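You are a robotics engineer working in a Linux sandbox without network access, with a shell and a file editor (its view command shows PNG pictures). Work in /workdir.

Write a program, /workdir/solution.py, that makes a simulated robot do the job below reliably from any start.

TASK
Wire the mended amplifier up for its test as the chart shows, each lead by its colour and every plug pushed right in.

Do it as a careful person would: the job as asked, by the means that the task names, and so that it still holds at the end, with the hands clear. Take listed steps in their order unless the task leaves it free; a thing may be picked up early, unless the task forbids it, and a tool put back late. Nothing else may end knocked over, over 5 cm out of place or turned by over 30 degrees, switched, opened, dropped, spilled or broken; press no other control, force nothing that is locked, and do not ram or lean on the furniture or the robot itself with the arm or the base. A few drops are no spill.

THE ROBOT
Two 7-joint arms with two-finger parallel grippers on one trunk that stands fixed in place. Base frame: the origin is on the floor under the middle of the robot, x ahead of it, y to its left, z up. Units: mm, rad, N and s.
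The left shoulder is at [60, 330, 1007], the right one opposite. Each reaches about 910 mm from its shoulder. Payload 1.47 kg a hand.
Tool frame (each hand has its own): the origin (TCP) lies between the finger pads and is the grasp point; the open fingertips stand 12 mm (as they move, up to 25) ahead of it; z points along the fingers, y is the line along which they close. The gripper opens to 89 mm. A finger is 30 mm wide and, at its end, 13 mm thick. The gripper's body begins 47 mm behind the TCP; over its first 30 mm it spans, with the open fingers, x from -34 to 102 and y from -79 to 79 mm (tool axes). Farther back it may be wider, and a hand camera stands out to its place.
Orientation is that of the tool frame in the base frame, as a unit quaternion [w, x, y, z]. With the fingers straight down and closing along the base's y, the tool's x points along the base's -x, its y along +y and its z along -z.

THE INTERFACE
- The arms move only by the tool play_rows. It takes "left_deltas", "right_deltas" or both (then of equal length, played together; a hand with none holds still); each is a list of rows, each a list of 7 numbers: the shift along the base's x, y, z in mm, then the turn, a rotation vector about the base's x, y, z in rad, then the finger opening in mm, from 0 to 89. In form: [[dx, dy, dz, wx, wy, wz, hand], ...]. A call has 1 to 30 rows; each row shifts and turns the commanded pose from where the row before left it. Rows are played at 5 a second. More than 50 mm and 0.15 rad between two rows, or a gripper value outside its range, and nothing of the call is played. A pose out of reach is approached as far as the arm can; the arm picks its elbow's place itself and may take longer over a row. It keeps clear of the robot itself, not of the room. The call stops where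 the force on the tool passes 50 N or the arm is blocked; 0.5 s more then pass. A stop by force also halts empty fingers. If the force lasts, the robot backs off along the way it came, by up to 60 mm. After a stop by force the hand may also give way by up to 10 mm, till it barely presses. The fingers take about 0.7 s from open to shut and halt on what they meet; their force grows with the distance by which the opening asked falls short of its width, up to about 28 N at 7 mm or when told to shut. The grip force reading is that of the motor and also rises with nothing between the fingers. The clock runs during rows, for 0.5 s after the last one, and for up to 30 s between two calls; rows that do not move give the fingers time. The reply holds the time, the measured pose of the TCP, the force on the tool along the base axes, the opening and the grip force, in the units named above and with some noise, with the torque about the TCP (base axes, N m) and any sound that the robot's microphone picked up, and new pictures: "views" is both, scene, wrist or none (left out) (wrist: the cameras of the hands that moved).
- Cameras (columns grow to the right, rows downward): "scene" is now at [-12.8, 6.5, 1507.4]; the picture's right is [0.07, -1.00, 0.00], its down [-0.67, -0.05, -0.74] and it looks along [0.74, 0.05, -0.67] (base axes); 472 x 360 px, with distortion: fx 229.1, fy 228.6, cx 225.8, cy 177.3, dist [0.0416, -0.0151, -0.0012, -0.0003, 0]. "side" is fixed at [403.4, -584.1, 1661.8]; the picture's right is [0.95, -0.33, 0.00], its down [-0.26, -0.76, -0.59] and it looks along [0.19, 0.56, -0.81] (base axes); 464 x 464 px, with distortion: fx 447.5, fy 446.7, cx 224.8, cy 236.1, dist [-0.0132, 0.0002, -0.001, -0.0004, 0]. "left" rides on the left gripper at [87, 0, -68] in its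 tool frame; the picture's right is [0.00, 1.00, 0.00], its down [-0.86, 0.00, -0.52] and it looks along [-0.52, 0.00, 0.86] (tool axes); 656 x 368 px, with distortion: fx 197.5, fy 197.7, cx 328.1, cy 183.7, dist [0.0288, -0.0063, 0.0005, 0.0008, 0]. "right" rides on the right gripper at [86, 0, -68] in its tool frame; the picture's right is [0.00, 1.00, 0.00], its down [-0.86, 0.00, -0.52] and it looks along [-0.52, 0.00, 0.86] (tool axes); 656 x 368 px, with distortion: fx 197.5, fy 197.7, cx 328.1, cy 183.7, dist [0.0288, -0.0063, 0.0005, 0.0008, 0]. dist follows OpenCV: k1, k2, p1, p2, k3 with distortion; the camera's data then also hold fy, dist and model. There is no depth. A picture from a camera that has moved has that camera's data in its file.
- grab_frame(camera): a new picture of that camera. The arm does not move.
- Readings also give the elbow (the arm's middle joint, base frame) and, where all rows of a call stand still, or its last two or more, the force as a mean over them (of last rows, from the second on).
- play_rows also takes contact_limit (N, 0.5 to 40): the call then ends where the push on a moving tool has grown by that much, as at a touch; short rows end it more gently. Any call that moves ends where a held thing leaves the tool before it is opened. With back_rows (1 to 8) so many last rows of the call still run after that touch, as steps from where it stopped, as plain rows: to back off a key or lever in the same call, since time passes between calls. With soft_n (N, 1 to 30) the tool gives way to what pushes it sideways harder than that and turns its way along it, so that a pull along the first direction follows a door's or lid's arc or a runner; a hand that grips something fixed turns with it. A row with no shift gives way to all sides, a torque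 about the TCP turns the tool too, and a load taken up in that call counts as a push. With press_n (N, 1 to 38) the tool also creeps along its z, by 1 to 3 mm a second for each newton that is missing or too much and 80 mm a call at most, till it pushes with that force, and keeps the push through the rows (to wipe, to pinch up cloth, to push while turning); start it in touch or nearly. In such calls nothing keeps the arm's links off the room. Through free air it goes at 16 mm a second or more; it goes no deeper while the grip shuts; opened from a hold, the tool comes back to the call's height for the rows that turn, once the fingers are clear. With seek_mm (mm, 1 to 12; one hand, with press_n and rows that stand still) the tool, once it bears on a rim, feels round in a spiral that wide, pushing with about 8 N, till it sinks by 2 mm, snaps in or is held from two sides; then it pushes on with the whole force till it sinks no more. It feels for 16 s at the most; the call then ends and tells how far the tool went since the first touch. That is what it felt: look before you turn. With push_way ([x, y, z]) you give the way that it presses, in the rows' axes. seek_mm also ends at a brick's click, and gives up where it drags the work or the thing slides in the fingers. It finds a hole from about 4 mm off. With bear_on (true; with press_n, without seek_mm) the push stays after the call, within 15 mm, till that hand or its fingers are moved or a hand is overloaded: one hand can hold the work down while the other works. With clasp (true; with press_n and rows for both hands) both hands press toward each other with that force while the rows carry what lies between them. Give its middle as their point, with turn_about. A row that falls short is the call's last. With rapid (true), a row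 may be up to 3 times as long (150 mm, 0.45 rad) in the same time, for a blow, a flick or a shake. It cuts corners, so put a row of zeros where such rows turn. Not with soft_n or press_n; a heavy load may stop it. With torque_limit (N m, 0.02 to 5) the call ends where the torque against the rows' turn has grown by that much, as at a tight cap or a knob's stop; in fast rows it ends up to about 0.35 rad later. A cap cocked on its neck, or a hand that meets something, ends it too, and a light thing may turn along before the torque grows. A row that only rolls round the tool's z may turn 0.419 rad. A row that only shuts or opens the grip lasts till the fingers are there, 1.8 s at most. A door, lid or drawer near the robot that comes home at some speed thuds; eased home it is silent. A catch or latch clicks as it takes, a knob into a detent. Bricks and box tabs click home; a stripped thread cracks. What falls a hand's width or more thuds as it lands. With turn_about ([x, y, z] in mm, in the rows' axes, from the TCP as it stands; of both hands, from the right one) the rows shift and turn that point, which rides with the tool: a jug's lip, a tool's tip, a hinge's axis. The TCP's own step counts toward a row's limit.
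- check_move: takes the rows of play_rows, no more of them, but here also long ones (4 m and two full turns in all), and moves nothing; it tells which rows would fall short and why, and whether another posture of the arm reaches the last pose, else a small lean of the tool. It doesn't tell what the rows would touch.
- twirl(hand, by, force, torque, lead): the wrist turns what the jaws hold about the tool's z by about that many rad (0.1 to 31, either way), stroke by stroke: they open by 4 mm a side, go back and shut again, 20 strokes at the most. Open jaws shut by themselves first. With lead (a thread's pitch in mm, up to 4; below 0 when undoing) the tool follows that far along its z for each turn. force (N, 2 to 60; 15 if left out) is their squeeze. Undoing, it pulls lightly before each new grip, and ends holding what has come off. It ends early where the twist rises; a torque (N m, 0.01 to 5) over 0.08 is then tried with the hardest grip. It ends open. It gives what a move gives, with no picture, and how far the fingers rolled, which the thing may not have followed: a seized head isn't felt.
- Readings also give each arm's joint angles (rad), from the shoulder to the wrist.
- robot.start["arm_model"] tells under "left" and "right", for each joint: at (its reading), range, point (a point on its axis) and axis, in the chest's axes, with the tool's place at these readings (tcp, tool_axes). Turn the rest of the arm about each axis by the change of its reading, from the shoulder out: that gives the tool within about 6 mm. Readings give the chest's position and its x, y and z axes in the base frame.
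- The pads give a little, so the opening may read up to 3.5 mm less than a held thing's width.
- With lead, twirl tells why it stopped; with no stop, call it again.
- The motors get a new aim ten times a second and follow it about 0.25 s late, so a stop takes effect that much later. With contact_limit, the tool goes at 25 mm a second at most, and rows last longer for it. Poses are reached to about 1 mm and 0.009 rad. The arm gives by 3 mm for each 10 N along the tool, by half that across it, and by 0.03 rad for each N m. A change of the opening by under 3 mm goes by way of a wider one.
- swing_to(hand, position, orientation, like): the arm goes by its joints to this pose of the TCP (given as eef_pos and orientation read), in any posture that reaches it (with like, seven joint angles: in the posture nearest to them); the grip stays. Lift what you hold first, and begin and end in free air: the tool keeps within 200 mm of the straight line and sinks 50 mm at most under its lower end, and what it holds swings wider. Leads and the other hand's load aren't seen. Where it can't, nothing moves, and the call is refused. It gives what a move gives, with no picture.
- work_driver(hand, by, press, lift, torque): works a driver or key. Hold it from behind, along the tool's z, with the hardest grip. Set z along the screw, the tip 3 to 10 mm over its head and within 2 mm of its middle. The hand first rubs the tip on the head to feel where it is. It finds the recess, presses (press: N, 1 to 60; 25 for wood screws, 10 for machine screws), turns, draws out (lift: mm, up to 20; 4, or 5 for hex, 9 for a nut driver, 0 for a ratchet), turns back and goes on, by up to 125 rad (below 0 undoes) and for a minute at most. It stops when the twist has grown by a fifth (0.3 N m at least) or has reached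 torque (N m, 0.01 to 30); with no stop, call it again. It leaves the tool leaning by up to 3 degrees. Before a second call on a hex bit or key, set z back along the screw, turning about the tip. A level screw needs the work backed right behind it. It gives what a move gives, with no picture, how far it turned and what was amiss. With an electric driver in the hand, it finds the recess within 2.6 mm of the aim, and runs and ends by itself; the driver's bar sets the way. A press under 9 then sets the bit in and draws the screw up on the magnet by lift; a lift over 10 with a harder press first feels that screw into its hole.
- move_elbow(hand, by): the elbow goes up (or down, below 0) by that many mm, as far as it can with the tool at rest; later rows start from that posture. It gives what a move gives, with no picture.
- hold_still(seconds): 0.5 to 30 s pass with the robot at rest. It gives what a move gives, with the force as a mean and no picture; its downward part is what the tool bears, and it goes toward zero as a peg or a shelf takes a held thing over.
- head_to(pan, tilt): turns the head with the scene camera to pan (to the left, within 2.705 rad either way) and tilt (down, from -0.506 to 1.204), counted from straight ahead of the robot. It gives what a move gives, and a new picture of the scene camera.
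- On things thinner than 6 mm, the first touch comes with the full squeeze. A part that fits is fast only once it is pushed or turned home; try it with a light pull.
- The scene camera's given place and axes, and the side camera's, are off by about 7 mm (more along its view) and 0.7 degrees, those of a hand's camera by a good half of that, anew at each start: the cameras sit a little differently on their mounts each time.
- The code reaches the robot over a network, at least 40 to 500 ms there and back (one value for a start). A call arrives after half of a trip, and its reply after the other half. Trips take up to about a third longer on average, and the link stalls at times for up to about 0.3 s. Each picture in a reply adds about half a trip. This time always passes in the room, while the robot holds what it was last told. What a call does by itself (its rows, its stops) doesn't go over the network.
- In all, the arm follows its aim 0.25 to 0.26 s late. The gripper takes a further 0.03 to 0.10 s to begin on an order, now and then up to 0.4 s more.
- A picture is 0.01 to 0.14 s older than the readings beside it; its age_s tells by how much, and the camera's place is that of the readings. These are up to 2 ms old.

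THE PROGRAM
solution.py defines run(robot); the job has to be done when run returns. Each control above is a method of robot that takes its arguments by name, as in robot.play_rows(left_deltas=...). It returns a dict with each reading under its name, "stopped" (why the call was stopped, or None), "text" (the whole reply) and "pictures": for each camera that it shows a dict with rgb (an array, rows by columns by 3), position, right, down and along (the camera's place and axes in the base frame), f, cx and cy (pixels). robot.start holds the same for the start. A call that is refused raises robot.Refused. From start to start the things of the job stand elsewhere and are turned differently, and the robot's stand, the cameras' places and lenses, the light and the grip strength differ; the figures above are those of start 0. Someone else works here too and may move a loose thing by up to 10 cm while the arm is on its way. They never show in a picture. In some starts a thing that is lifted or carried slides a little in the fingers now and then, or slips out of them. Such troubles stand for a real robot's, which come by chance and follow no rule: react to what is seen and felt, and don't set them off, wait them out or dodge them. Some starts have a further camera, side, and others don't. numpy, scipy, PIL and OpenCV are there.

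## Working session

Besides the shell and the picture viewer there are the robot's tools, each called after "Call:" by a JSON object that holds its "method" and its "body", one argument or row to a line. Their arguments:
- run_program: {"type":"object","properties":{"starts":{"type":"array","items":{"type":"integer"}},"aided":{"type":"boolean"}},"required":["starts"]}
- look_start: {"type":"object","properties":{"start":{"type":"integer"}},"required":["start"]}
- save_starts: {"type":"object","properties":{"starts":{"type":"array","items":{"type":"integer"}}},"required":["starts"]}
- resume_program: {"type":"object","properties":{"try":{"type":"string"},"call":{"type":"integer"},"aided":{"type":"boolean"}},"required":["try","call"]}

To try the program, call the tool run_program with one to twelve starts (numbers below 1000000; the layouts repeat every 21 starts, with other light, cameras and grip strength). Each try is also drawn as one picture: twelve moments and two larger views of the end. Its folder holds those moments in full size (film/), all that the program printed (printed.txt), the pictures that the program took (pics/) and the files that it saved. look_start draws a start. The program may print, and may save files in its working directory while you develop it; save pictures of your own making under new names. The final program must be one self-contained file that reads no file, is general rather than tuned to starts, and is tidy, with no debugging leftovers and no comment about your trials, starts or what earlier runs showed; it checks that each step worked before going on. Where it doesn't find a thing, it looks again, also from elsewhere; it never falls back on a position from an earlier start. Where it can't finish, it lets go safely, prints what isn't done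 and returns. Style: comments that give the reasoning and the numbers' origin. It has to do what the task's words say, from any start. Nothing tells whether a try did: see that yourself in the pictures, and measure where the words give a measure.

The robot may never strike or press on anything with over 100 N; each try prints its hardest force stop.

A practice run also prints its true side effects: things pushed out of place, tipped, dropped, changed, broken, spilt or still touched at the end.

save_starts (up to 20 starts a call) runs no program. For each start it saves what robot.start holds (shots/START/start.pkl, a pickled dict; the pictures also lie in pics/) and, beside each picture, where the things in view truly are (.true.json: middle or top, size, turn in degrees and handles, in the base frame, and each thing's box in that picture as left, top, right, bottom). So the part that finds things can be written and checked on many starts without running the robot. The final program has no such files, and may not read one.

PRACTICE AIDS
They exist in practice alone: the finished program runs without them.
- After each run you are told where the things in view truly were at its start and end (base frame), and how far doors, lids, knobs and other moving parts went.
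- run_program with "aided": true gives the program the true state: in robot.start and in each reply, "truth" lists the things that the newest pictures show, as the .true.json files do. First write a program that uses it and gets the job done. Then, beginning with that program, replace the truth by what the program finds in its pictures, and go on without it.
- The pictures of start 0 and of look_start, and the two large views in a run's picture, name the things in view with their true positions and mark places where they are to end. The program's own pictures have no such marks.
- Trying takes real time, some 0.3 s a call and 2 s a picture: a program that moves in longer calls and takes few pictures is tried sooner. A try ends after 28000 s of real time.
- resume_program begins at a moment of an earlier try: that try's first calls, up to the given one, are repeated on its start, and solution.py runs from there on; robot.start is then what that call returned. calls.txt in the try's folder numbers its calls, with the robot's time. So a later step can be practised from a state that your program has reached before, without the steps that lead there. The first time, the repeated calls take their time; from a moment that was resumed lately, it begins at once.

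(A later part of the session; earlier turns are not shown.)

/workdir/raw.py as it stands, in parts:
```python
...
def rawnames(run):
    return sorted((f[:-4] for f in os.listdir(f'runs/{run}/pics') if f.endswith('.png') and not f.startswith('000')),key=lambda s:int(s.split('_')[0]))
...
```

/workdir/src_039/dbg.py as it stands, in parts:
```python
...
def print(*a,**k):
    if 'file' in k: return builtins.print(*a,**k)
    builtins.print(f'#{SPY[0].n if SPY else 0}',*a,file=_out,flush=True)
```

View /workdir/runs/040_start633/film.png

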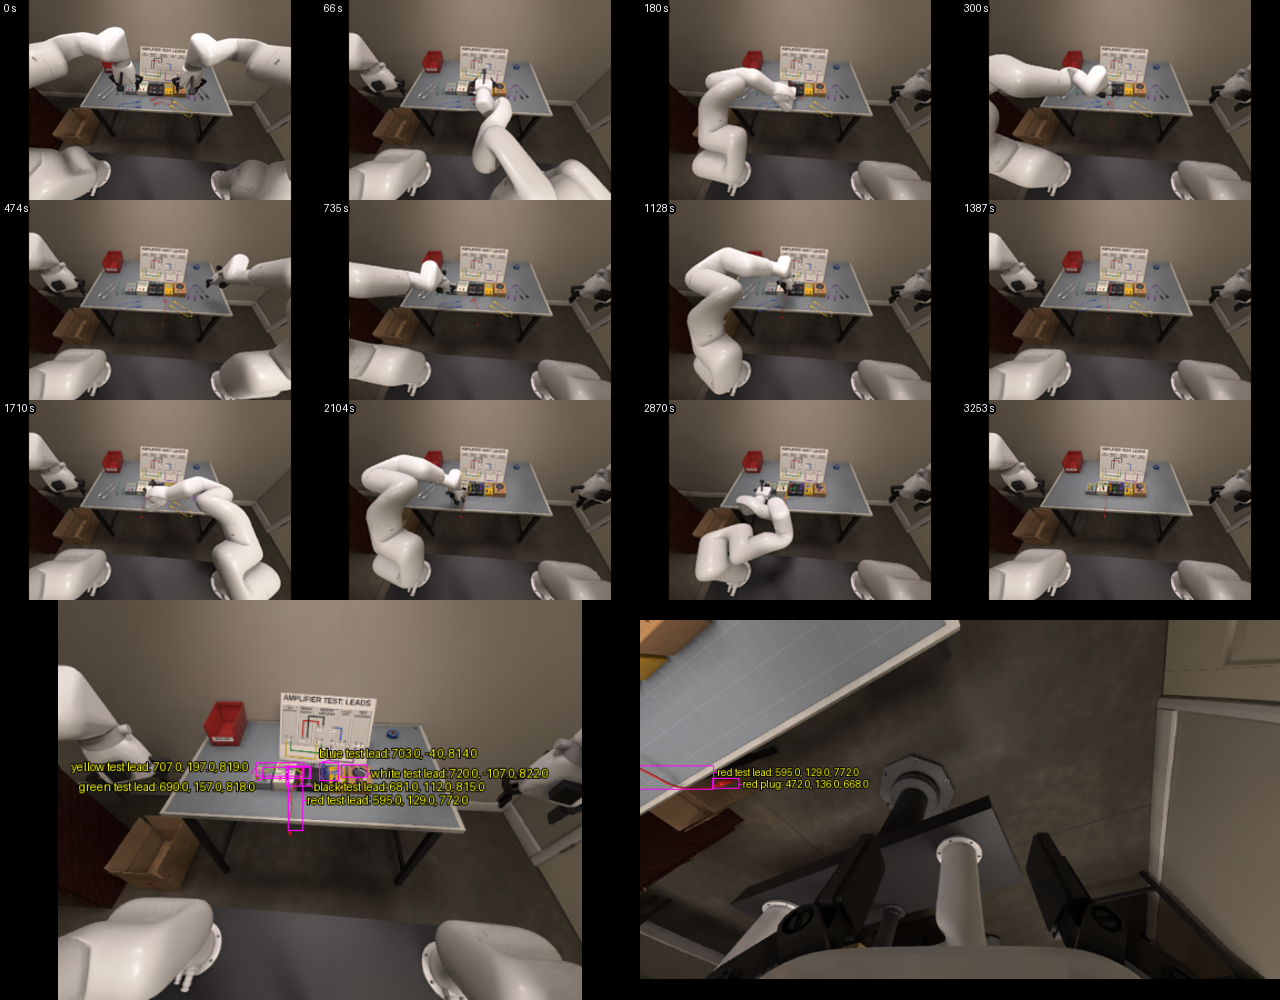

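View /workdir/runs/040_start1205/film.png

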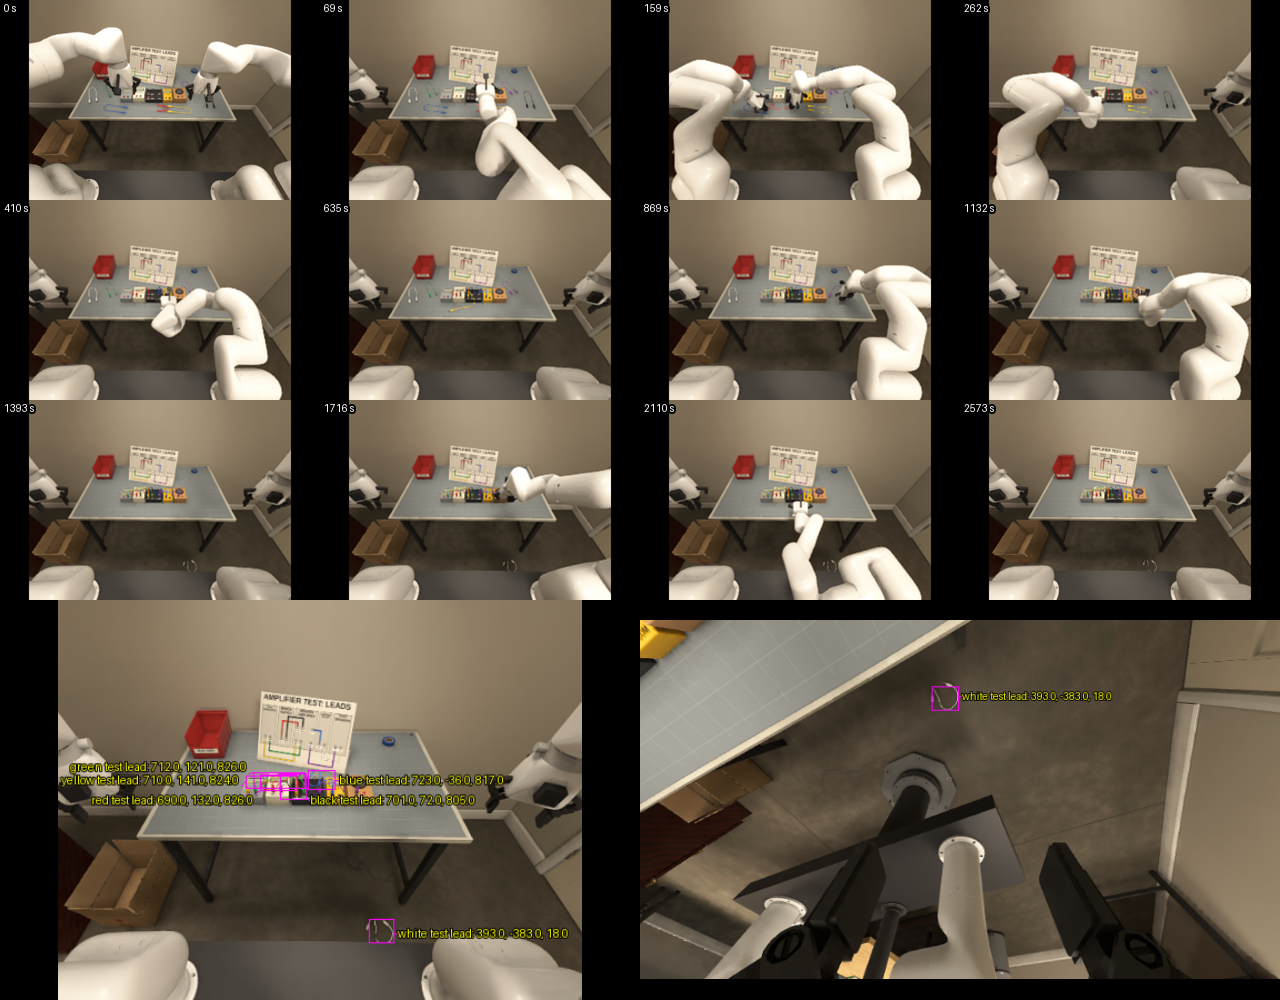

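```bash
cd /workdir; head -c 1500 runs/040_start633/calls.txt; echo; sed -n 1,400p runs/040_start633/calls.txt | cut -c1-150 | awk 'NR>=25 && NR<=260'; ls runs/040_start633/pics | grep png | head -40
```

```text
1 3.9 s swing_to
2 6.0 s play_rows
3 6.1 s grab_frame
4 15.6 s play_rows
5 15.7 s grab_frame
6 20.2 s play_rows
7 20.2 s grab_frame
8 26.1 s play_rows
9 26.1 s grab_frame
10 31.3 s play_rows
11 34.6 s swing_to
12 40.7 s play_rows
13 40.8 s grab_frame
14 50.4 s play_rows
15 50.4 s grab_frame
16 54.8 s play_rows
17 54.9 s grab_frame
18 60.8 s play_rows
19 60.9 s grab_frame
20 66.3 s play_rows
21 69.8 s swing_to
22 94.7 s play_rows
23 94.8 s grab_frame
24 98.6 s play_rows
25 98.7 s grab_frame
26 100.3 s play_rows
27 100.4 s grab_frame
28 103.3 s play_rows
29 106.2 s play_rows
30 107.6 s play_rows
31 112.2 s play_rows
32 113.7 s play_rows
33 120.3 s play_rows
34 122.4 s play_rows
35 125.3 s play_rows
36 127.5 s play_rows
37 128.4 s play_rows
38 130.8 s play_rows
39 133.3 s play_rows
40 135.8 s play_rows
41 137.6 s play_rows
42 138.5 s play_rows
43 140.9 s play_rows
44 142.7 s play_rows
45 144.2 s play_rows
46 145.4 s play_rows
47 146.9 s play_rows
48 148.1 s play_rows
49 149.6 s play_rows
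50 151.6 s play_rows
51 152.7 s play_rows
52 155.4 s play_rows
53 161.5 s play_rows
54 164.5 s play_rows
55 165.5 s play_rows
56 167.7 s play_rows
57 170.6 s play_rows
58 172.3 s play_rows
59 173.5 s play_rows
60 174.6 s play_rows
61 175.8 s play_rows
62 176.9 s play_rows
63 178.5 s play_rows
64 179.7 s play_rows
65 180.8 s play_rows
66 183.1 s play_rows
67 184.3 s play_rows
68 187.1 s play_rows
69 193.6 s play_rows
70 195.6 s play_rows
71 197.3 s play_rows
72 198.3 s play_rows
73 200.2 s play_r
25 98.7 s grab_frame
26 100.3 s play_rows
27 100.4 s grab_frame
28 103.3 s play_rows
29 106.2 s play_rows
30 107.6 s play_rows
31 112.2 s play_rows
32 113.7 s play_rows
33 120.3 s play_rows
34 122.4 s play_rows
35 125.3 s play_rows
36 127.5 s play_rows
37 128.4 s play_rows
38 130.8 s play_rows
39 133.3 s play_rows
40 135.8 s play_rows
41 137.6 s play_rows
42 138.5 s play_rows
43 140.9 s play_rows
44 142.7 s play_rows
45 144.2 s play_rows
46 145.4 s play_rows
47 146.9 s play_rows
48 148.1 s play_rows
49 149.6 s play_rows
50 151.6 s play_rows
51 152.7 s play_rows
52 155.4 s play_rows
53 161.5 s play_rows
54 164.5 s play_rows
55 165.5 s play_rows
56 167.7 s play_rows
57 170.6 s play_rows
58 172.3 s play_rows
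59 173.5 s play_rows
60 174.6 s play_rows
61 175.8 s play_rows
62 176.9 s play_rows
63 178.5 s play_rows
64 179.7 s play_rows
65 180.8 s play_rows
66 183.1 s play_rows
67 184.3 s play_rows
68 187.1 s play_rows
69 193.6 s play_rows
70 195.6 s play_rows
71 197.3 s play_rows
72 198.3 s play_rows
73 200.2 s play_rows
74 206.6 s play_rows
75 208.3 s play_rows
76 209.7 s play_rows
77 210.8 s play_rows
78 212.4 s play_rows
79 213.7 s play_rows
80 215.4 s play_rows
81 216.8 s play_rows
82 220.5 s swing_to
83 223.8 s play_rows
84 223.9 s grab_frame
85 227.9 s play_rows
86 229.2 s play_rows
87 230.2 s play_rows
88 233.1 s play_rows
89 234.3 s play_rows
90 236.6 s play_rows
91 237.8 s play_rows
92 241.3 s play_rows
93 251.6 s play_rows
94 252.5 s play_rows
95 255.5 s play_rows
96 262.0 s play_rows
97 268.6 s play_rows
98 271.1 s play_rows
99 272.7 s play_rows
100 274.0 s play_rows
101 275.4 s play_rows
102 277.1 s swing_to
103 280.0 s play_rows
104 280.1 s grab_frame
105 282.8 s play_rows
106 282.9 s grab_frame
107 284.6 s play_rows
108 284.6 s grab_frame
109 287.5 s play_rows
110 290.3 s play_rows
111 291.2 s play_rows
112 292.6 s play_rows
113 293.9 s play_rows
114 296.5 s swing_to
115 300.2 s play_rows
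116 300.2 s grab_frame
117 303.3 s play_rows
118 305.2 s play_rows
119 308.1 s play_rows
120 309.4 s play_rows
121 312.8 s play_rows
122 315.7 s play_rows
123 319.5 s play_rows
124 323.7 s play_rows
125 325.0 s play_rows
126 326.5 s play_rows
127 327.9 s play_rows
128 330.7 s swing_to
129 334.2 s play_rows
130 334.3 s grab_frame
131 336.0 s play_rows
132 338.3 s swing_to
133 342.0 s play_rows
134 342.1 s grab_frame
135 343.8 s play_rows
136 343.8 s grab_frame
137 346.9 s play_rows
138 350.0 s play_rows
139 351.3 s play_rows
140 363.3 s play_rows
141 364.3 s play_rows
142 367.3 s play_rows
143 373.8 s play_rows
144 380.4 s play_rows
145 382.1 s play_rows
146 383.3 s play_rows
147 384.6 s play_rows
148 386.1 s play_rows
149 387.6 s swing_to
150 390.8 s play_rows
151 390.8 s grab_frame
152 393.8 s play_rows
153 393.9 s grab_frame
154 395.6 s play_rows
155 395.6 s grab_frame
156 398.6 s play_rows
157 401.2 s play_rows
158 402.2 s play_rows
159 403.5 s play_rows
160 405.6 s play_rows
161 408.4 s swing_to
162 411.8 s play_rows
163 411.8 s grab_frame
164 413.6 s play_rows
165 413.7 s grab_frame
166 416.7 s play_rows
167 416.7 s grab_frame
168 418.4 s play_rows
169 418.5 s grab_frame
170 421.2 s play_rows
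171 424.1 s play_rows
172 425.2 s play_rows
173 428.6 s play_rows
174 434.7 s play_rows
175 438.5 s play_rows
176 442.7 s play_rows
177 443.8 s play_rows
178 445.2 s play_rows
179 446.6 s play_rows
180 449.8 s swing_to
181 453.9 s play_rows
182 454.0 s grab_frame
183 456.4 s play_rows
184 456.4 s grab_frame
185 458.2 s play_rows
186 460.5 s swing_to
187 463.8 s play_rows
188 463.9 s grab_frame
189 466.7 s play_rows
190 466.7 s grab_frame
191 468.6 s play_rows
192 470.2 s swing_to
193 473.6 s play_rows
194 473.6 s grab_frame
195 475.1 s play_rows
196 477.4 s swing_to
197 479.9 s play_rows
198 479.9 s grab_frame
199 484.9 s play_rows
200 485.0 s grab_frame
201 486.7 s play_rows
202 486.8 s grab_frame
203 489.7 s play_rows
204 492.4 s play_rows
205 493.6 s play_rows
206 505.1 s play_rows
207 506.0 s play_rows
208 510.9 s play_rows
209 513.9 s play_rows
210 520.4 s play_rows
211 527.0 s play_rows
212 528.7 s play_rows
213 529.8 s play_rows
214 531.2 s play_rows
215 533.3 s play_rows
216 536.0 s swing_to
217 539.9 s play_rows
218 539.9 s grab_frame
219 542.0 s play_rows
220 542.1 s grab_frame
221 545.0 s play_rows
222 545.0 s grab_frame
223 546.8 s play_rows
224 549.1 s swing_to
225 552.8 s play_rows
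226 552.8 s grab_frame
227 554.7 s play_rows
228 556.2 s swing_to
229 559.9 s play_rows
230 560.0 s grab_frame
231 561.7 s play_rows
232 561.7 s grab_frame
233 564.5 s play_rows
234 567.2 s play_rows
235 568.4 s play_rows
236 571.7 s play_rows
237 577.8 s play_rows
238 582.4 s play_rows
239 586.5 s play_rows
240 587.6 s play_rows
241 589.0 s play_rows
242 590.5 s play_rows
243 593.4 s swing_to
244 596.9 s play_rows
245 597.0 s grab_frame
246 598.8 s play_rows
247 600.5 s swing_to
248 604.0 s play_rows
249 604.0 s grab_frame
250 605.7 s play_rows
251 607.1 s swing_to
252 610.0 s play_rows
253 610.1 s grab_frame
254 611.9 s play_rows
255 614.1 s swing_to
256 617.4 s play_rows
257 617.4 s grab_frame
258 619.1 s play_rows
259 620.8 s swing_to
260 623.4 s play_rows
000_left.png
000_right.png
000_scene.png
000_side.png
004_left.png
007_left.png
009_left.png
012_left.png
018_right.png
021_right.png
023_right.png
026_right.png
032_left.png
034_left.png
037_left.png
1007_left.png
1009_left.png
1011_left.png
1035_left.png
1037_left.png
1039_left.png
1066_right.png
1068_right.png
1071_right.png
107_left.png
1095_left.png
1099_right.png
1103_left.png
1105_left.png
1109_right.png
1113_left.png
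1117_right.png
1121_left.png
1134_left.png
1137_left.png
1139_left.png
1143_right.png
1147_left.png
1151_right.png
1169_left.png
```

```bash
cd /workdir; cat src/d_arm.py src/e_job.py; cat src/dbg.py
```

```text
# ---------------------------------------------------------------- the arms

class Arm:
    """One arm. Its aim is kept as a place, a yaw and a lean (see tool_axes)."""

    def __init__(self, robot, hand):
        self.robot, self.hand, self.reply = robot, hand, robot.start
        self.shoulder = vec(60, 330 * SIDE[hand], 1007)
        self.grip = 89.0
        self.snapped = self.popped = False  # Heard: a plug going home, a plug coming out.
        self.aim_here()

    def read(self, what):
        return self.reply[f"{self.hand}_{what}"]

    @property
    def pose(self):
        w, x, y, z = self.read("orientation")
        return np.array(self.read("eef_pos"), float), Rotation.from_quat([x, y, z, w]).as_matrix()

    def aim_here(self):
        """Take the measured pose for the aim, as the robot does after a stop."""
        self.position, self.axes = self.pose
        self.yaw = self.wound(self.position, bearing(self.axes[:, 1]) - 90)
        self.lean = float(np.degrees(np.arctan2(self.axes[:, 2] @ heading(self.yaw), -self.axes[2, 2])))

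    def easy_yaw(self, position):
        """The yaw at which the last joint is in the middle of its range: the camera then
        looks back at the shoulder. The hand can turn nearly half a turn from it either way."""
        return bearing(position - self.shoulder) + 180

    def wound(self, position, yaw):
        return self.easy_yaw(position) + wrap(yaw - self.easy_yaw(position))

    def spare(self, position, yaw, lean):
        """How far (mm) a pose lies within reach. Upper arm and forearm span 645 mm; the wrist
        is 247 mm behind the TCP and 76 mm to one side of the tool's axis. The last joint's
        turn counts too, with 5 mm to the degree."""
        fingers = tool_axes(yaw, lean)[:, 2]
        span = position - 247 * fingers - self.shoulder
        along = span @ fingers
        stretch = np.hypot(along, np.sqrt(max(span @ span - along ** 2, 0)) - 76)
        return min(645 - stretch, 5 * (160 - abs(wrap(yaw - self.easy_yaw(position)))))

    def rows_to(self, stops, step):
        """Rows through stops of (place, yaw, lean); None keeps the value."""
        rows, position, axes, yaw, lean = [], self.position, self.axes, self.yaw, self.lean
        for place, new_yaw, new_lean in stops:
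            place = position if place is None else np.asarray(place, float)
            new_yaw = yaw if new_yaw is None else self.wound(place, new_yaw)
            new_lean = lean if new_lean is None else new_lean
            askew = turn_of(tool_axes(yaw, lean).T @ axes)
            angle = np.radians(np.hypot(new_yaw - yaw, new_lean - lean)) + norm(askew)
            count = int(max(1, np.ceil(norm(place - position) / step), np.ceil(angle / 0.14)))
            for t in np.arange(1, count + 1) / count:
                new_axes = tool_axes(yaw + t * (new_yaw - yaw), lean + t * (new_lean - lean)) @ turn((1 - t) * askew)
                rows.append([*(place - position) / count, *turn_of(new_axes @ axes.T), self.grip])
                axes = new_axes
            position, yaw, lean = place, new_yaw, new_lean
        return rows, (position, axes, yaw, lean)

    def listen(self, reply):
        heard = "".join(line for line in reply["text"].splitlines() if line.startswith("heard"))
        self.snapped |= "snap" in heard
        self.popped |= "pop" in heard
        return reply

    def play(self, rows, **options):
        rows = [[float(value) for value in row] for row in rows]
        try:
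            self.reply = self.listen(self.robot.play_rows(**{self.hand + "_deltas": rows}, **options))
        except self.robot.Refused as refusal:
            print("REFUSED", refusal)  # DEBUG
            raise Trouble("a move was refused") from refusal
        return not self.reply["stopped"]

    def still(self, count):
        return [[0, 0, 0, 0, 0, 0, self.grip]] * count

    def go(self, *stops, step=40.0, rest=0, **options):
        """Move through the stops and rest for some rows; False if the arm was stopped or fell short."""
        rows, aim = self.rows_to(stops, step)
        rows, stretched = rows + self.still(rest), False
        for first in range(0, len(rows), 30):
            if not self.play(rows[first:first + 30], **options):
                self.aim_here()
                return False
            stretched |= "out of reach" in self.reply["text"]
        position, axes = self.pose
        if stretched and (norm(position - aim[0]) > 4 or norm(turn_of(axes @ aim[1].T)) > 0.03):
            self.aim_here()
            return False
        self.position, self.axes, self.yaw, self.lean = aim
        return True

    def shift(self, by, **options):
        return self.go((self.position + by, None, None), **options)

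    def swing(self, place):
        """Go there by the joints, fingers down. This also undoes the twists that an arm
        gathers along rows: it ends with the elbow up and the wrist straight."""
        x, y, z, w = Rotation.from_matrix(tool_axes(self.easy_yaw(place), 0)).as_quat()
        try:
            self.reply = self.listen(self.robot.swing_to(
                hand=self.hand, position=place.tolist(), orientation=[w, x, y, z],
                like=[0.6, 0.1, -0.5, 1.9, 0.1, 1.1, 0.0]))
        except self.robot.Refused:
            return False
        self.aim_here()
        return not self.reply["stopped"]

    def raise_wrist(self):
        """The wrist stands off the tool's axis away from the forearm. Where it hangs below
        that axis, a lower elbow swings it round to the side."""
        for _ in range(4):
            last = self.read("joint angles")[6]
            if (self.axes @ (np.cos(last), np.sin(last), 0))[2] < 0.2:
                break
            try:
                self.reply = self.listen(self.robot.move_elbow(hand=self.hand, by=-60))
            except self.robot.Refused:
                break
            self.aim_here()

    def set_grip(self, opening):
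        self.grip = opening
        self.play(self.still(2))
        return self.read("grip_width")

    def picture(self):
        picture = self.listen(self.robot.grab_frame(camera=self.hand))["pictures"][self.hand]
        return View(picture, self.hand, self.pose, self.read("grip_width"))


# ---------------------------------------------------------------- looking round

CAMERA = vec(87, 0, -68)  # In the hand's frame.
TRAVEL = 180.0  # Above the bench: clear of the cases (56 mm), their plugs and most loops of cable.


class Lookout:
    """Moves the two arms about, one at a time, and keeps what their cameras saw."""

    def __init__(self, robot):
        self.bench, self.arms = Bench(), {hand: Arm(robot, hand) for hand in HANDS}
        self.busy, self.last_seen, self.chart = set(HANDS), {}, None
        self.litter = {colour: np.empty((0, 3)) for colour in COLOURS}

    def park(self, arm):
        """Raise the empty hand and take it to its own side, clear of the bench and the other arm."""
        place = vec(350, 460 * SIDE[arm.hand], 1060)
        if arm.position[2] < 1000:
            arm.go((vec(*arm.position[:2], 1000), None, None))
        if not arm.swing(place):
            print("      swing refused")  # DEBUG
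            arm.go((place, arm.easy_yaw(place), 0))
            arm.swing(place)
        self.busy.discard(arm.hand)

    def use(self, hand):
        for other in self.busy - {hand}:
            self.park(self.arms[other])
        self.busy.add(hand)
        return self.arms[hand]

    def travel(self, arm, place, yaw, lean):
        """Take the empty hand to a pose: up, across and down."""
        z = max(self.bench.top + TRAVEL, place[2])
        stops = [(vec(*arm.position[:2], z), None, None)] * bool(arm.position[2] < self.bench.top + TRAVEL - 5)
        stops += [(vec(*place[:2], z), yaw, lean)] + [(place, None, None)] * bool(z > place[2])
        if not arm.go(*stops, rest=2):
            raise Trouble("the arm did not get to its place")

    def note(self, look):
        """Keep the points of a 2 mm grid on the bench that each colour covers."""
        grid = level_grid(self.bench.place((10, 10, 2)), 176, 584, 2.0, self.bench.yaw)

        def in_sight(points):
            near = np.linalg.norm(points - look.view.position, axis=-1) < 400
            return near & (look.view.sample(points, look.open) > 0.99)

        sight = in_sight(grid)
        for colour, old in self.litter.items():
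            covered = sight & (look.view.sample(grid, look.strength(colour))[..., 0] > 0.35)
            kept = old[~in_sight(old[None])[0]] if len(old) else old
            self.litter[colour] = np.concatenate([kept, grid[covered]])
        return look

    def forget(self, colour, place, radius):
        """Drop what was seen of a lead round a place from which it is being taken."""
        self.litter[colour] = self.litter[colour][np.linalg.norm(self.litter[colour] - place, axis=1) > radius]

    def look_at(self, place, hand=None):
        """Look down on a place from 275 mm, which shows some 300 mm to either side."""
        arm = self.use(hand or ("left" if place[1] > 0 else "right"))
        yaw, arm.grip = self.bench.yaw + 180, 89.0
        self.travel(arm, vec(*place[:2], self.bench.top + 275) - tool_axes(yaw, -20) @ CAMERA, yaw, -20)
        return self.note(Look(arm.picture(), self.bench))

    def find_bench(self, arm):
        """Look for the instruments, first from straight ahead, then from other places."""
        bench, side = self.bench, SIDE[arm.hand]
        known = bench.origin is not None
        for x, y, z in ((580, 100, 940), (560, 0, 1020), (500, 200, 1060), (640, 100, 1060), (480, -50, 1100)):
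            arm.go((vec(x, y * side, z), 0, 0), rest=2)
            view = arm.picture()
            if (known or bench.recognise(view)) and bench.sight(view) >= 4:
                bench.adjust()
                return view
            bench.sightings.pop(view, None)
        raise Trouble("the instruments were not found")

    def measure_bench(self, hands, aside):
        """Measure the sockets and both cameras afresh. The pictures from above and those from
        the front are returned, or None if they do not agree."""
        self.bench = bench = Bench()
        overhead, frontal = [], []
        for hand in hands:
            arm, side = self.use(hand), SIDE[hand]
            overhead.append(self.find_bench(arm))
            for back, left, height, lean, views in ((-20, 390, 190, -20, overhead), (-70, 110, 140, -25, overhead),
                                                    (-110, 60, 140, -75, frontal)):
                arm.go((bench.place((back, (left + aside) * side, height)), bench.yaw + 180, lean), rest=2)
                views.append(arm.picture())
                bench.sight(views[-1])
                bench.adjust()
            self.park(arm)
        return (overhead, frontal) if bench.review() else None

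    def survey(self):
        """Measure the sockets, read the chart and see where the leads lie."""
        pictures = self.measure_bench(HANDS, 0) or self.measure_bench(HANDS[::-1], -40) or self.measure_bench(HANDS, 25)
        if not pictures:
            raise Trouble("the pictures do not agree on where the sockets are")
        bench, (overhead, frontal) = self.bench, pictures
        print("bench", bench.origin, round(bench.yaw, 2), bench.mounts, [len(f) for f in bench.sightings.values()])  # DEBUG
        self.read_chart(frontal)
        looks = [self.note(Look(view, bench)) for view in overhead]
        for colour in COLOURS:
            plugs = distinct(plug for look in looks for plug in look.plugs(colour, 0.8))
            print("  ", colour, plugs[:3])  # DEBUG
            self.last_seen[colour] = plugs[0].middle if plugs else bench.place((-90, 0, 0))

    def read_chart(self, views):
        """Read the chart from the pictures at hand; if in doubt, from closer with either hand."""
        closer = [("right", -40), ("left", 40), ("right", 40), ("left", -40)]
        while True:
            stands = [(view, find_board(view, self.bench)) for view in views]
            votes = [chart_votes(view, self.bench, stand) for view, stand in stands if stand is not None]
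            self.chart = chart_from(np.mean(votes, 0)) if votes else None
            print("chart", [stand for _, stand in stands], self.chart == KNOWN)  # DEBUG
            if self.chart:
                return
            if not closer:
                raise Trouble("the chart could not be read")
            hand, left = closer.pop(0)
            arm = self.use(hand)
            self.travel(arm, self.bench.place((20, left, TRAVEL)), self.bench.yaw + 180, -80)
            views = [arm.picture()]

    def clutter(self, colours, middle, yaw, half_x, half_y):
        """The area (mm^2) that these leads cover within a rectangle on the bench."""
        area = 0.0
        for colour in colours:
            local = (self.litter[colour] - middle) @ about_z(yaw)
            area += 4.0 * np.sum((np.abs(local[:, 0]) < half_x) & (np.abs(local[:, 1]) < half_y))
        return area

import pickle, time, os, builtins
np.set_printoptions(precision=1,suppress=True,linewidth=200)
KNOWN={'red': ['supply +12 V', 'amplifier V+'], 'yellow': ['generator OUT', 'amplifier IN'], 'green': ['generator COM', 'amplifier COM'], 'blue': ['amplifier SPK+', 'meter A'], 'purple': ['amplifier SPK-', 'speaker -'], 'white': ['meter COM', 'speaker +'], 'black': ['supply 0 V', 'amplifier GND']}
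Plug.__repr__=lambda p:f"({p.middle[0]:.0f},{p.middle[1]:.0f},{p.middle[2]:.1f} y{wrap(p.yaw):.0f} d{p.dip:.0f} s{p.score:.2f})"
SPY=[]
def _small(o):
    o=dict(o)
    o['pictures']={c:dict(p,rgb=cv2.imencode('.jpg',np.asarray(p['rgb'],np.uint8)[:,:,::-1],[cv2.IMWRITE_JPEG_QUALITY,93,cv2.IMWRITE_JPEG_SAMPLING_FACTOR,cv2.IMWRITE_JPEG_SAMPLING_FACTOR_444])[1].tobytes()) for c,p in (o.get('pictures') or {}).items()}
    return o
class Spy:
    def __init__(s,robot,verbose=True,log='calls.log'):
        s.f=open(log,'w'); SPY.append(s)
        s.r=robot; s.start=robot.start; s.Refused=robot.Refused; s.log=[('start',{},_small(robot.start))]; s.n=0; s.verbose=verbose; s.t0=time.time()
    def keep(s,job):
        b=dict(job.bench.__dict__); b['sightings']={}; pickle.dump(b,open('bench.pkl','wb'))
    def __getattr__(s,name):
        f=getattr(s.r,name)
        def g(**k):
            t=time.time(); o=f(**k); s.n+=1
            s.log.append((name,k,_small(o)))
            if s.verbose:
                extra=[l[:150].replace('the force on the tool changed by as much as was asked; the commanded pose now lies on the row','contact') for l in o['text'].split('\n') if not l.startswith(('left_','right_','time_s','chest','head pan','left joints','right joints','taken'))]
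                opts={a:b for a,b in k.items() if not a.endswith('_deltas')}
                hs=[h for h in HANDS if h+'_deltas' in k or k.get('hand')==h]
                line=f"#{s.n} {name[:5]} {' '.join(f'{a[:4]}={b}' for a,b in opts.items()) if name!='swing_to' else ''}"
                if 'time_s' in o and name not in ('check_move','grab_frame'):
                    line+=f" t={o['time_s']}"
                    for h in hs: line+=f" {h[0]} n={len(k.get(h+'_deltas',[]))} p={np.array(o[h+'_eef_pos'])} F={np.array(o[h+'_force'])} w={o[h+'_grip_width']} q={np.array(o[h+'_joint angles'])}"
                print(' '.join(line.split()), *( ['>>',extra] if extra else []),file=s.f,flush=True)
                heard=[l for l in extra if ('heard' in l and l!='heard: snap') or 'leant' in l]
                if heard: print('      ',heard)
            return o
        return g
    def save(s):
        pickle.dump(s.log,open('log.pkl','wb')); print('real time',round(time.time()-s.t0))

_out=open('notes.txt','w')
def print(*a,**k):
    if 'file' in k: return builtins.print(*a,**k)
    builtins.print(f'#{SPY[0].n if SPY else 0}',*a,file=_out,flush=True)
```

```bash
cd /workdir; python3 - <<'E'
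from raw import *
N=rawnames('040_start633'); print(N[8:40])
N=rawnames('040_start1205'); print(N)
E
grep -n grab_frame runs/040_start633/calls.txt | sed -n 9,30p | tr '\n' ';'; echo; grep grab_frame runs/040_start1205/calls.txt | cut -d' ' -f1,2 | tr '\n' ';'; python3 raw.py 040_start633 32 34 100 120 125 135 150 165; cp v/a.png v/a1.png
```

```text
['032_left', '034_left', '037_left', '107_left', '130_left', '133_left', '135_left', '144_left', '159_right', '164_left', '166_left', '183_left', '185_left', '187_left', '196_left', '198_left', '200_left', '202_left', '217_right', '219_right', '223_left', '225_left', '230_right', '234_left', '236_left', '238_left', '256_left', '258_left', '260_left', '264_right', '268_left', '271_left']
['004_left', '007_left', '009_left', '012_left', '018_right', '021_right', '023_right', '026_right', '032_right', '037_left', '039_left', '053_right', '096_left', '098_left', '100_left', '141_left', '143_left', '145_left', '174_left', '179_right', '181_right', '206_right', '208_right', '210_right', '240_left', '242_left', '244_left', '269_right', '273_left', '275_left', '303_left', '305_left', '307_left', '346_left', '348_left', '350_left', '378_left', '380_left', '382_left', '406_right', '408_right', '410_right', '424_right', '426_right', '428_right', '456_right', '458_right', '460_right', '483_left', '485_left', '487_left', '515_right', '517_right', '519_right', '566_right', '568_right', '570_right', '574_left', '576_left', '578_left', '592_right', '594_right', '596_right', '601_left', '603_left', '605_left', '617_right', '619_right', '621_right', '625_left', '627_left', '629_left', '642_right', '644_right', '646_right', '650_left', '652_left', '654_left', '664_right', '666_right', '668_right', '672_left', '674_left', '676_left', '689_right',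 '691_right', '693_right', '697_left', '699_left', '701_left', '713_right', '715_right', '717_right', '721_left', '724_left', '726_left', '736_right', '738_right', '740_right', '744_left', '746_left', '748_left', '758_right', '760_right', '762_right', '766_left', '768_left', '771_left', '781_right', '783_right', '785_right', '789_left', '791_left', '793_left', '803_right', '805_right', '807_right', '811_left', '813_left', '815_left', '826_right', '828_right', '830_right', '834_left', '836_left', '838_left', '848_right', '850_right', '852_right', '856_left', '858_left', '860_left', '870_right', '873_right', '875_right', '879_left', '881_left', '883_left', '895_right', '897_right', '899_right', '903_left', '905_left', '907_left', '919_right', '921_right', '923_right', '928_left', '930_left', '932_left', '942_right', '944_right', '946_right', '950_left', '952_left', '954_left', '966_right', '968_right', '970_right', '974_left', '976_left', '978_left', '989_left', '993_right', '1116_right', '1118_right', '1120_right', '1124_left', '1126_left', '1128_left', '1140_right', '1142_right', '1144_right', '1148_left', '1150_left', '1152_left', '1165_right', '1167_right', '1169_right', '1173_left', '1175_left', '1177_left', '1189_right', '1191_right', '1193_right', '1197_left', '1199_left', '1201_left', '1211_right', '1213_right', '1215_right', '1219_left', '1221_left', '1223_left', '1236_right', '1238_right', '1240_right', '1244_left', '1246_left', '1248_left', '1258_right', '1260_right', '1262_right', '1266_left', '1268_left', '1270_left', '1280_right', '1282_right', '1284_right', '1288_left', '1290_left', '1292_left', '1302_right', '1304_right', '1307_right', '1311_left', '1313_left', '1315_left', '1325_right', '1327_right', '1329_right', '1333_left', '1335_left', '1337_left', '1347_left',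 '1351_right', '1355_left', '1359_right', '1363_left', '1367_right']
23:23 94.8 s grab_frame;25:25 98.7 s grab_frame;27:27 100.4 s grab_frame;84:84 223.9 s grab_frame;104:104 280.1 s grab_frame;106:106 282.9 s grab_frame;108:108 284.6 s grab_frame;116:116 300.2 s grab_frame;130:130 334.3 s grab_frame;134:134 342.1 s grab_frame;136:136 343.8 s grab_frame;151:151 390.8 s grab_frame;153:153 393.9 s grab_frame;155:155 395.6 s grab_frame;163:163 411.8 s grab_frame;165:165 413.7 s grab_frame;167:167 416.7 s grab_frame;169:169 418.5 s grab_frame;182:182 454.0 s grab_frame;184:184 456.4 s grab_frame;188:188 463.9 s grab_frame;190:190 466.7 s grab_frame;
3 6.0;5 15.8;7 20.5;9 26.5;13 41.6;15 51.7;17 56.5;19 62.7;23 96.6;27 105.4;29 107.3;39 141.7;74 234.2;76 237.6;78 239.5;114 314.0;116 318.8;118 320.7;144 380.0;148 387.8;150 389.7;173 441.1;175 444.3;177 446.2;204 511.8;206 516.2;208 518.2;231 566.5;235 575.2;237 577.1;263 637.7;265 641.7;267 643.7;304 722.5;306 725.9;308 727.9;334 786.2;336 790.0;338 792.0;361 840.8;363 844.8;365 846.7;378 877.3;380 880.5;382 882.4;409 942.8;411 946.6;413 948.5;435 994.8;437 998.1;439 1000.0;466 1062.9;468 1066.7;470 1068.7;514 1204.3;516 1206.6;518 1209.4;522 1216.5;524 1219.2;526 1222.1;540 1247.4;542 1249.7;544 1252.5;548 1259.5;550 1262.1;552 1264.9;564 1287.4;566 1289.8;568 1292.7;572 1301.1;574 1303.8;576 1306.6;588 1329.4;590 1331.8;592 1334.7;596 1344.1;598 1346.8;600 1349.7;610 1368.2;612 1371.3;614 1374.2;618 1382.8;620 1385.4;622 1388.3;634 1411.3;636 1414.3;638 1417.2;642 1424.9;644 1427.6;646 1430.5;658 1452.9;660 1455.4;662 1458.3;666 1465.5;668 1468.2;670 1471.0;680 1489.8;682 1492.9;684 1495.8;688 1503.7;690 1506.4;692 1509.3;702 1529.2;704 1531.6;706 1534.5;710 1541.9;712 1544.5;714 1547.4;724 1565.4;726 1567.8;728 1570.8;732 1577.9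;734 1580.6;736 1583.4;746 1601.5;748 1603.9;750 1606.8;754 1613.9;756 1616.6;758 1619.4;768 1639.0;770 1641.3;772 1644.2;776 1652.2;778 1654.8;780 1657.7;790 1676.3;792 1678.7;794 1681.6;798 1688.7;800 1691.4;802 1694.2;812 1713.2;814 1715.6;816 1718.4;820 1725.6;822 1728.3;824 1731.2;836 1752.8;838 1755.2;840 1758.1;844 1766.0;846 1768.6;848 1771.5;860 1794.0;862 1796.4;864 1799.3;868 1806.2;870 1808.9;872 1811.9;882 1830.5;884 1833.0;886 1835.9;890 1843.1;892 1845.8;894 1848.8;906 1870.0;908 1872.4;910 1875.3;914 1882.5;916 1885.3;918 1888.2;928 1907.0;932 1914.1;1053 2144.6;1055 2147.0;1057 2150.1;1061 2158.0;1063 2160.8;1065 2163.6;1077 2186.6;1079 2189.1;1081 2192.7;1085 2200.5;1087 2203.3;1089 2206.1;1101 2228.6;1103 2231.1;1105 2234.1;1109 2241.3;1111 2243.9;1113 2246.8;1125 2268.7;1127 2271.1;1129 2274.1;1133 2282.0;1135 2284.7;1137 2287.6;1147 2307.0;1149 2309.5;1151 2312.4;1155 2319.9;1157 2322.6;1159 2325.5;1171 2347.0;1173 2349.4;1175 2352.3;1179 2359.3;1181 2362.1;1183 2365.1;1193 2383.9;1195 2386.4;1197 2389.4;1201 2397.2;1203 2399.9;1205 2402.9;1215 2422.2;1217 2424.6;1219 2427.7;1223 2434.7;1225 2437.4;1227 2440.5;1237 2458.7;1239 2461.1;1241 2464.2;1245 2471.4;1247 2474.1;1249 2477.0;1259 2496.0;1261 2498.4;1263 2501.4;1267 2510.8;1269 2513.4;1271 2516.3;1281 2536.1;1285 2542.4;1289 2548.8;1293 2555.8;1297 2562.9;1301 2569.2;
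```

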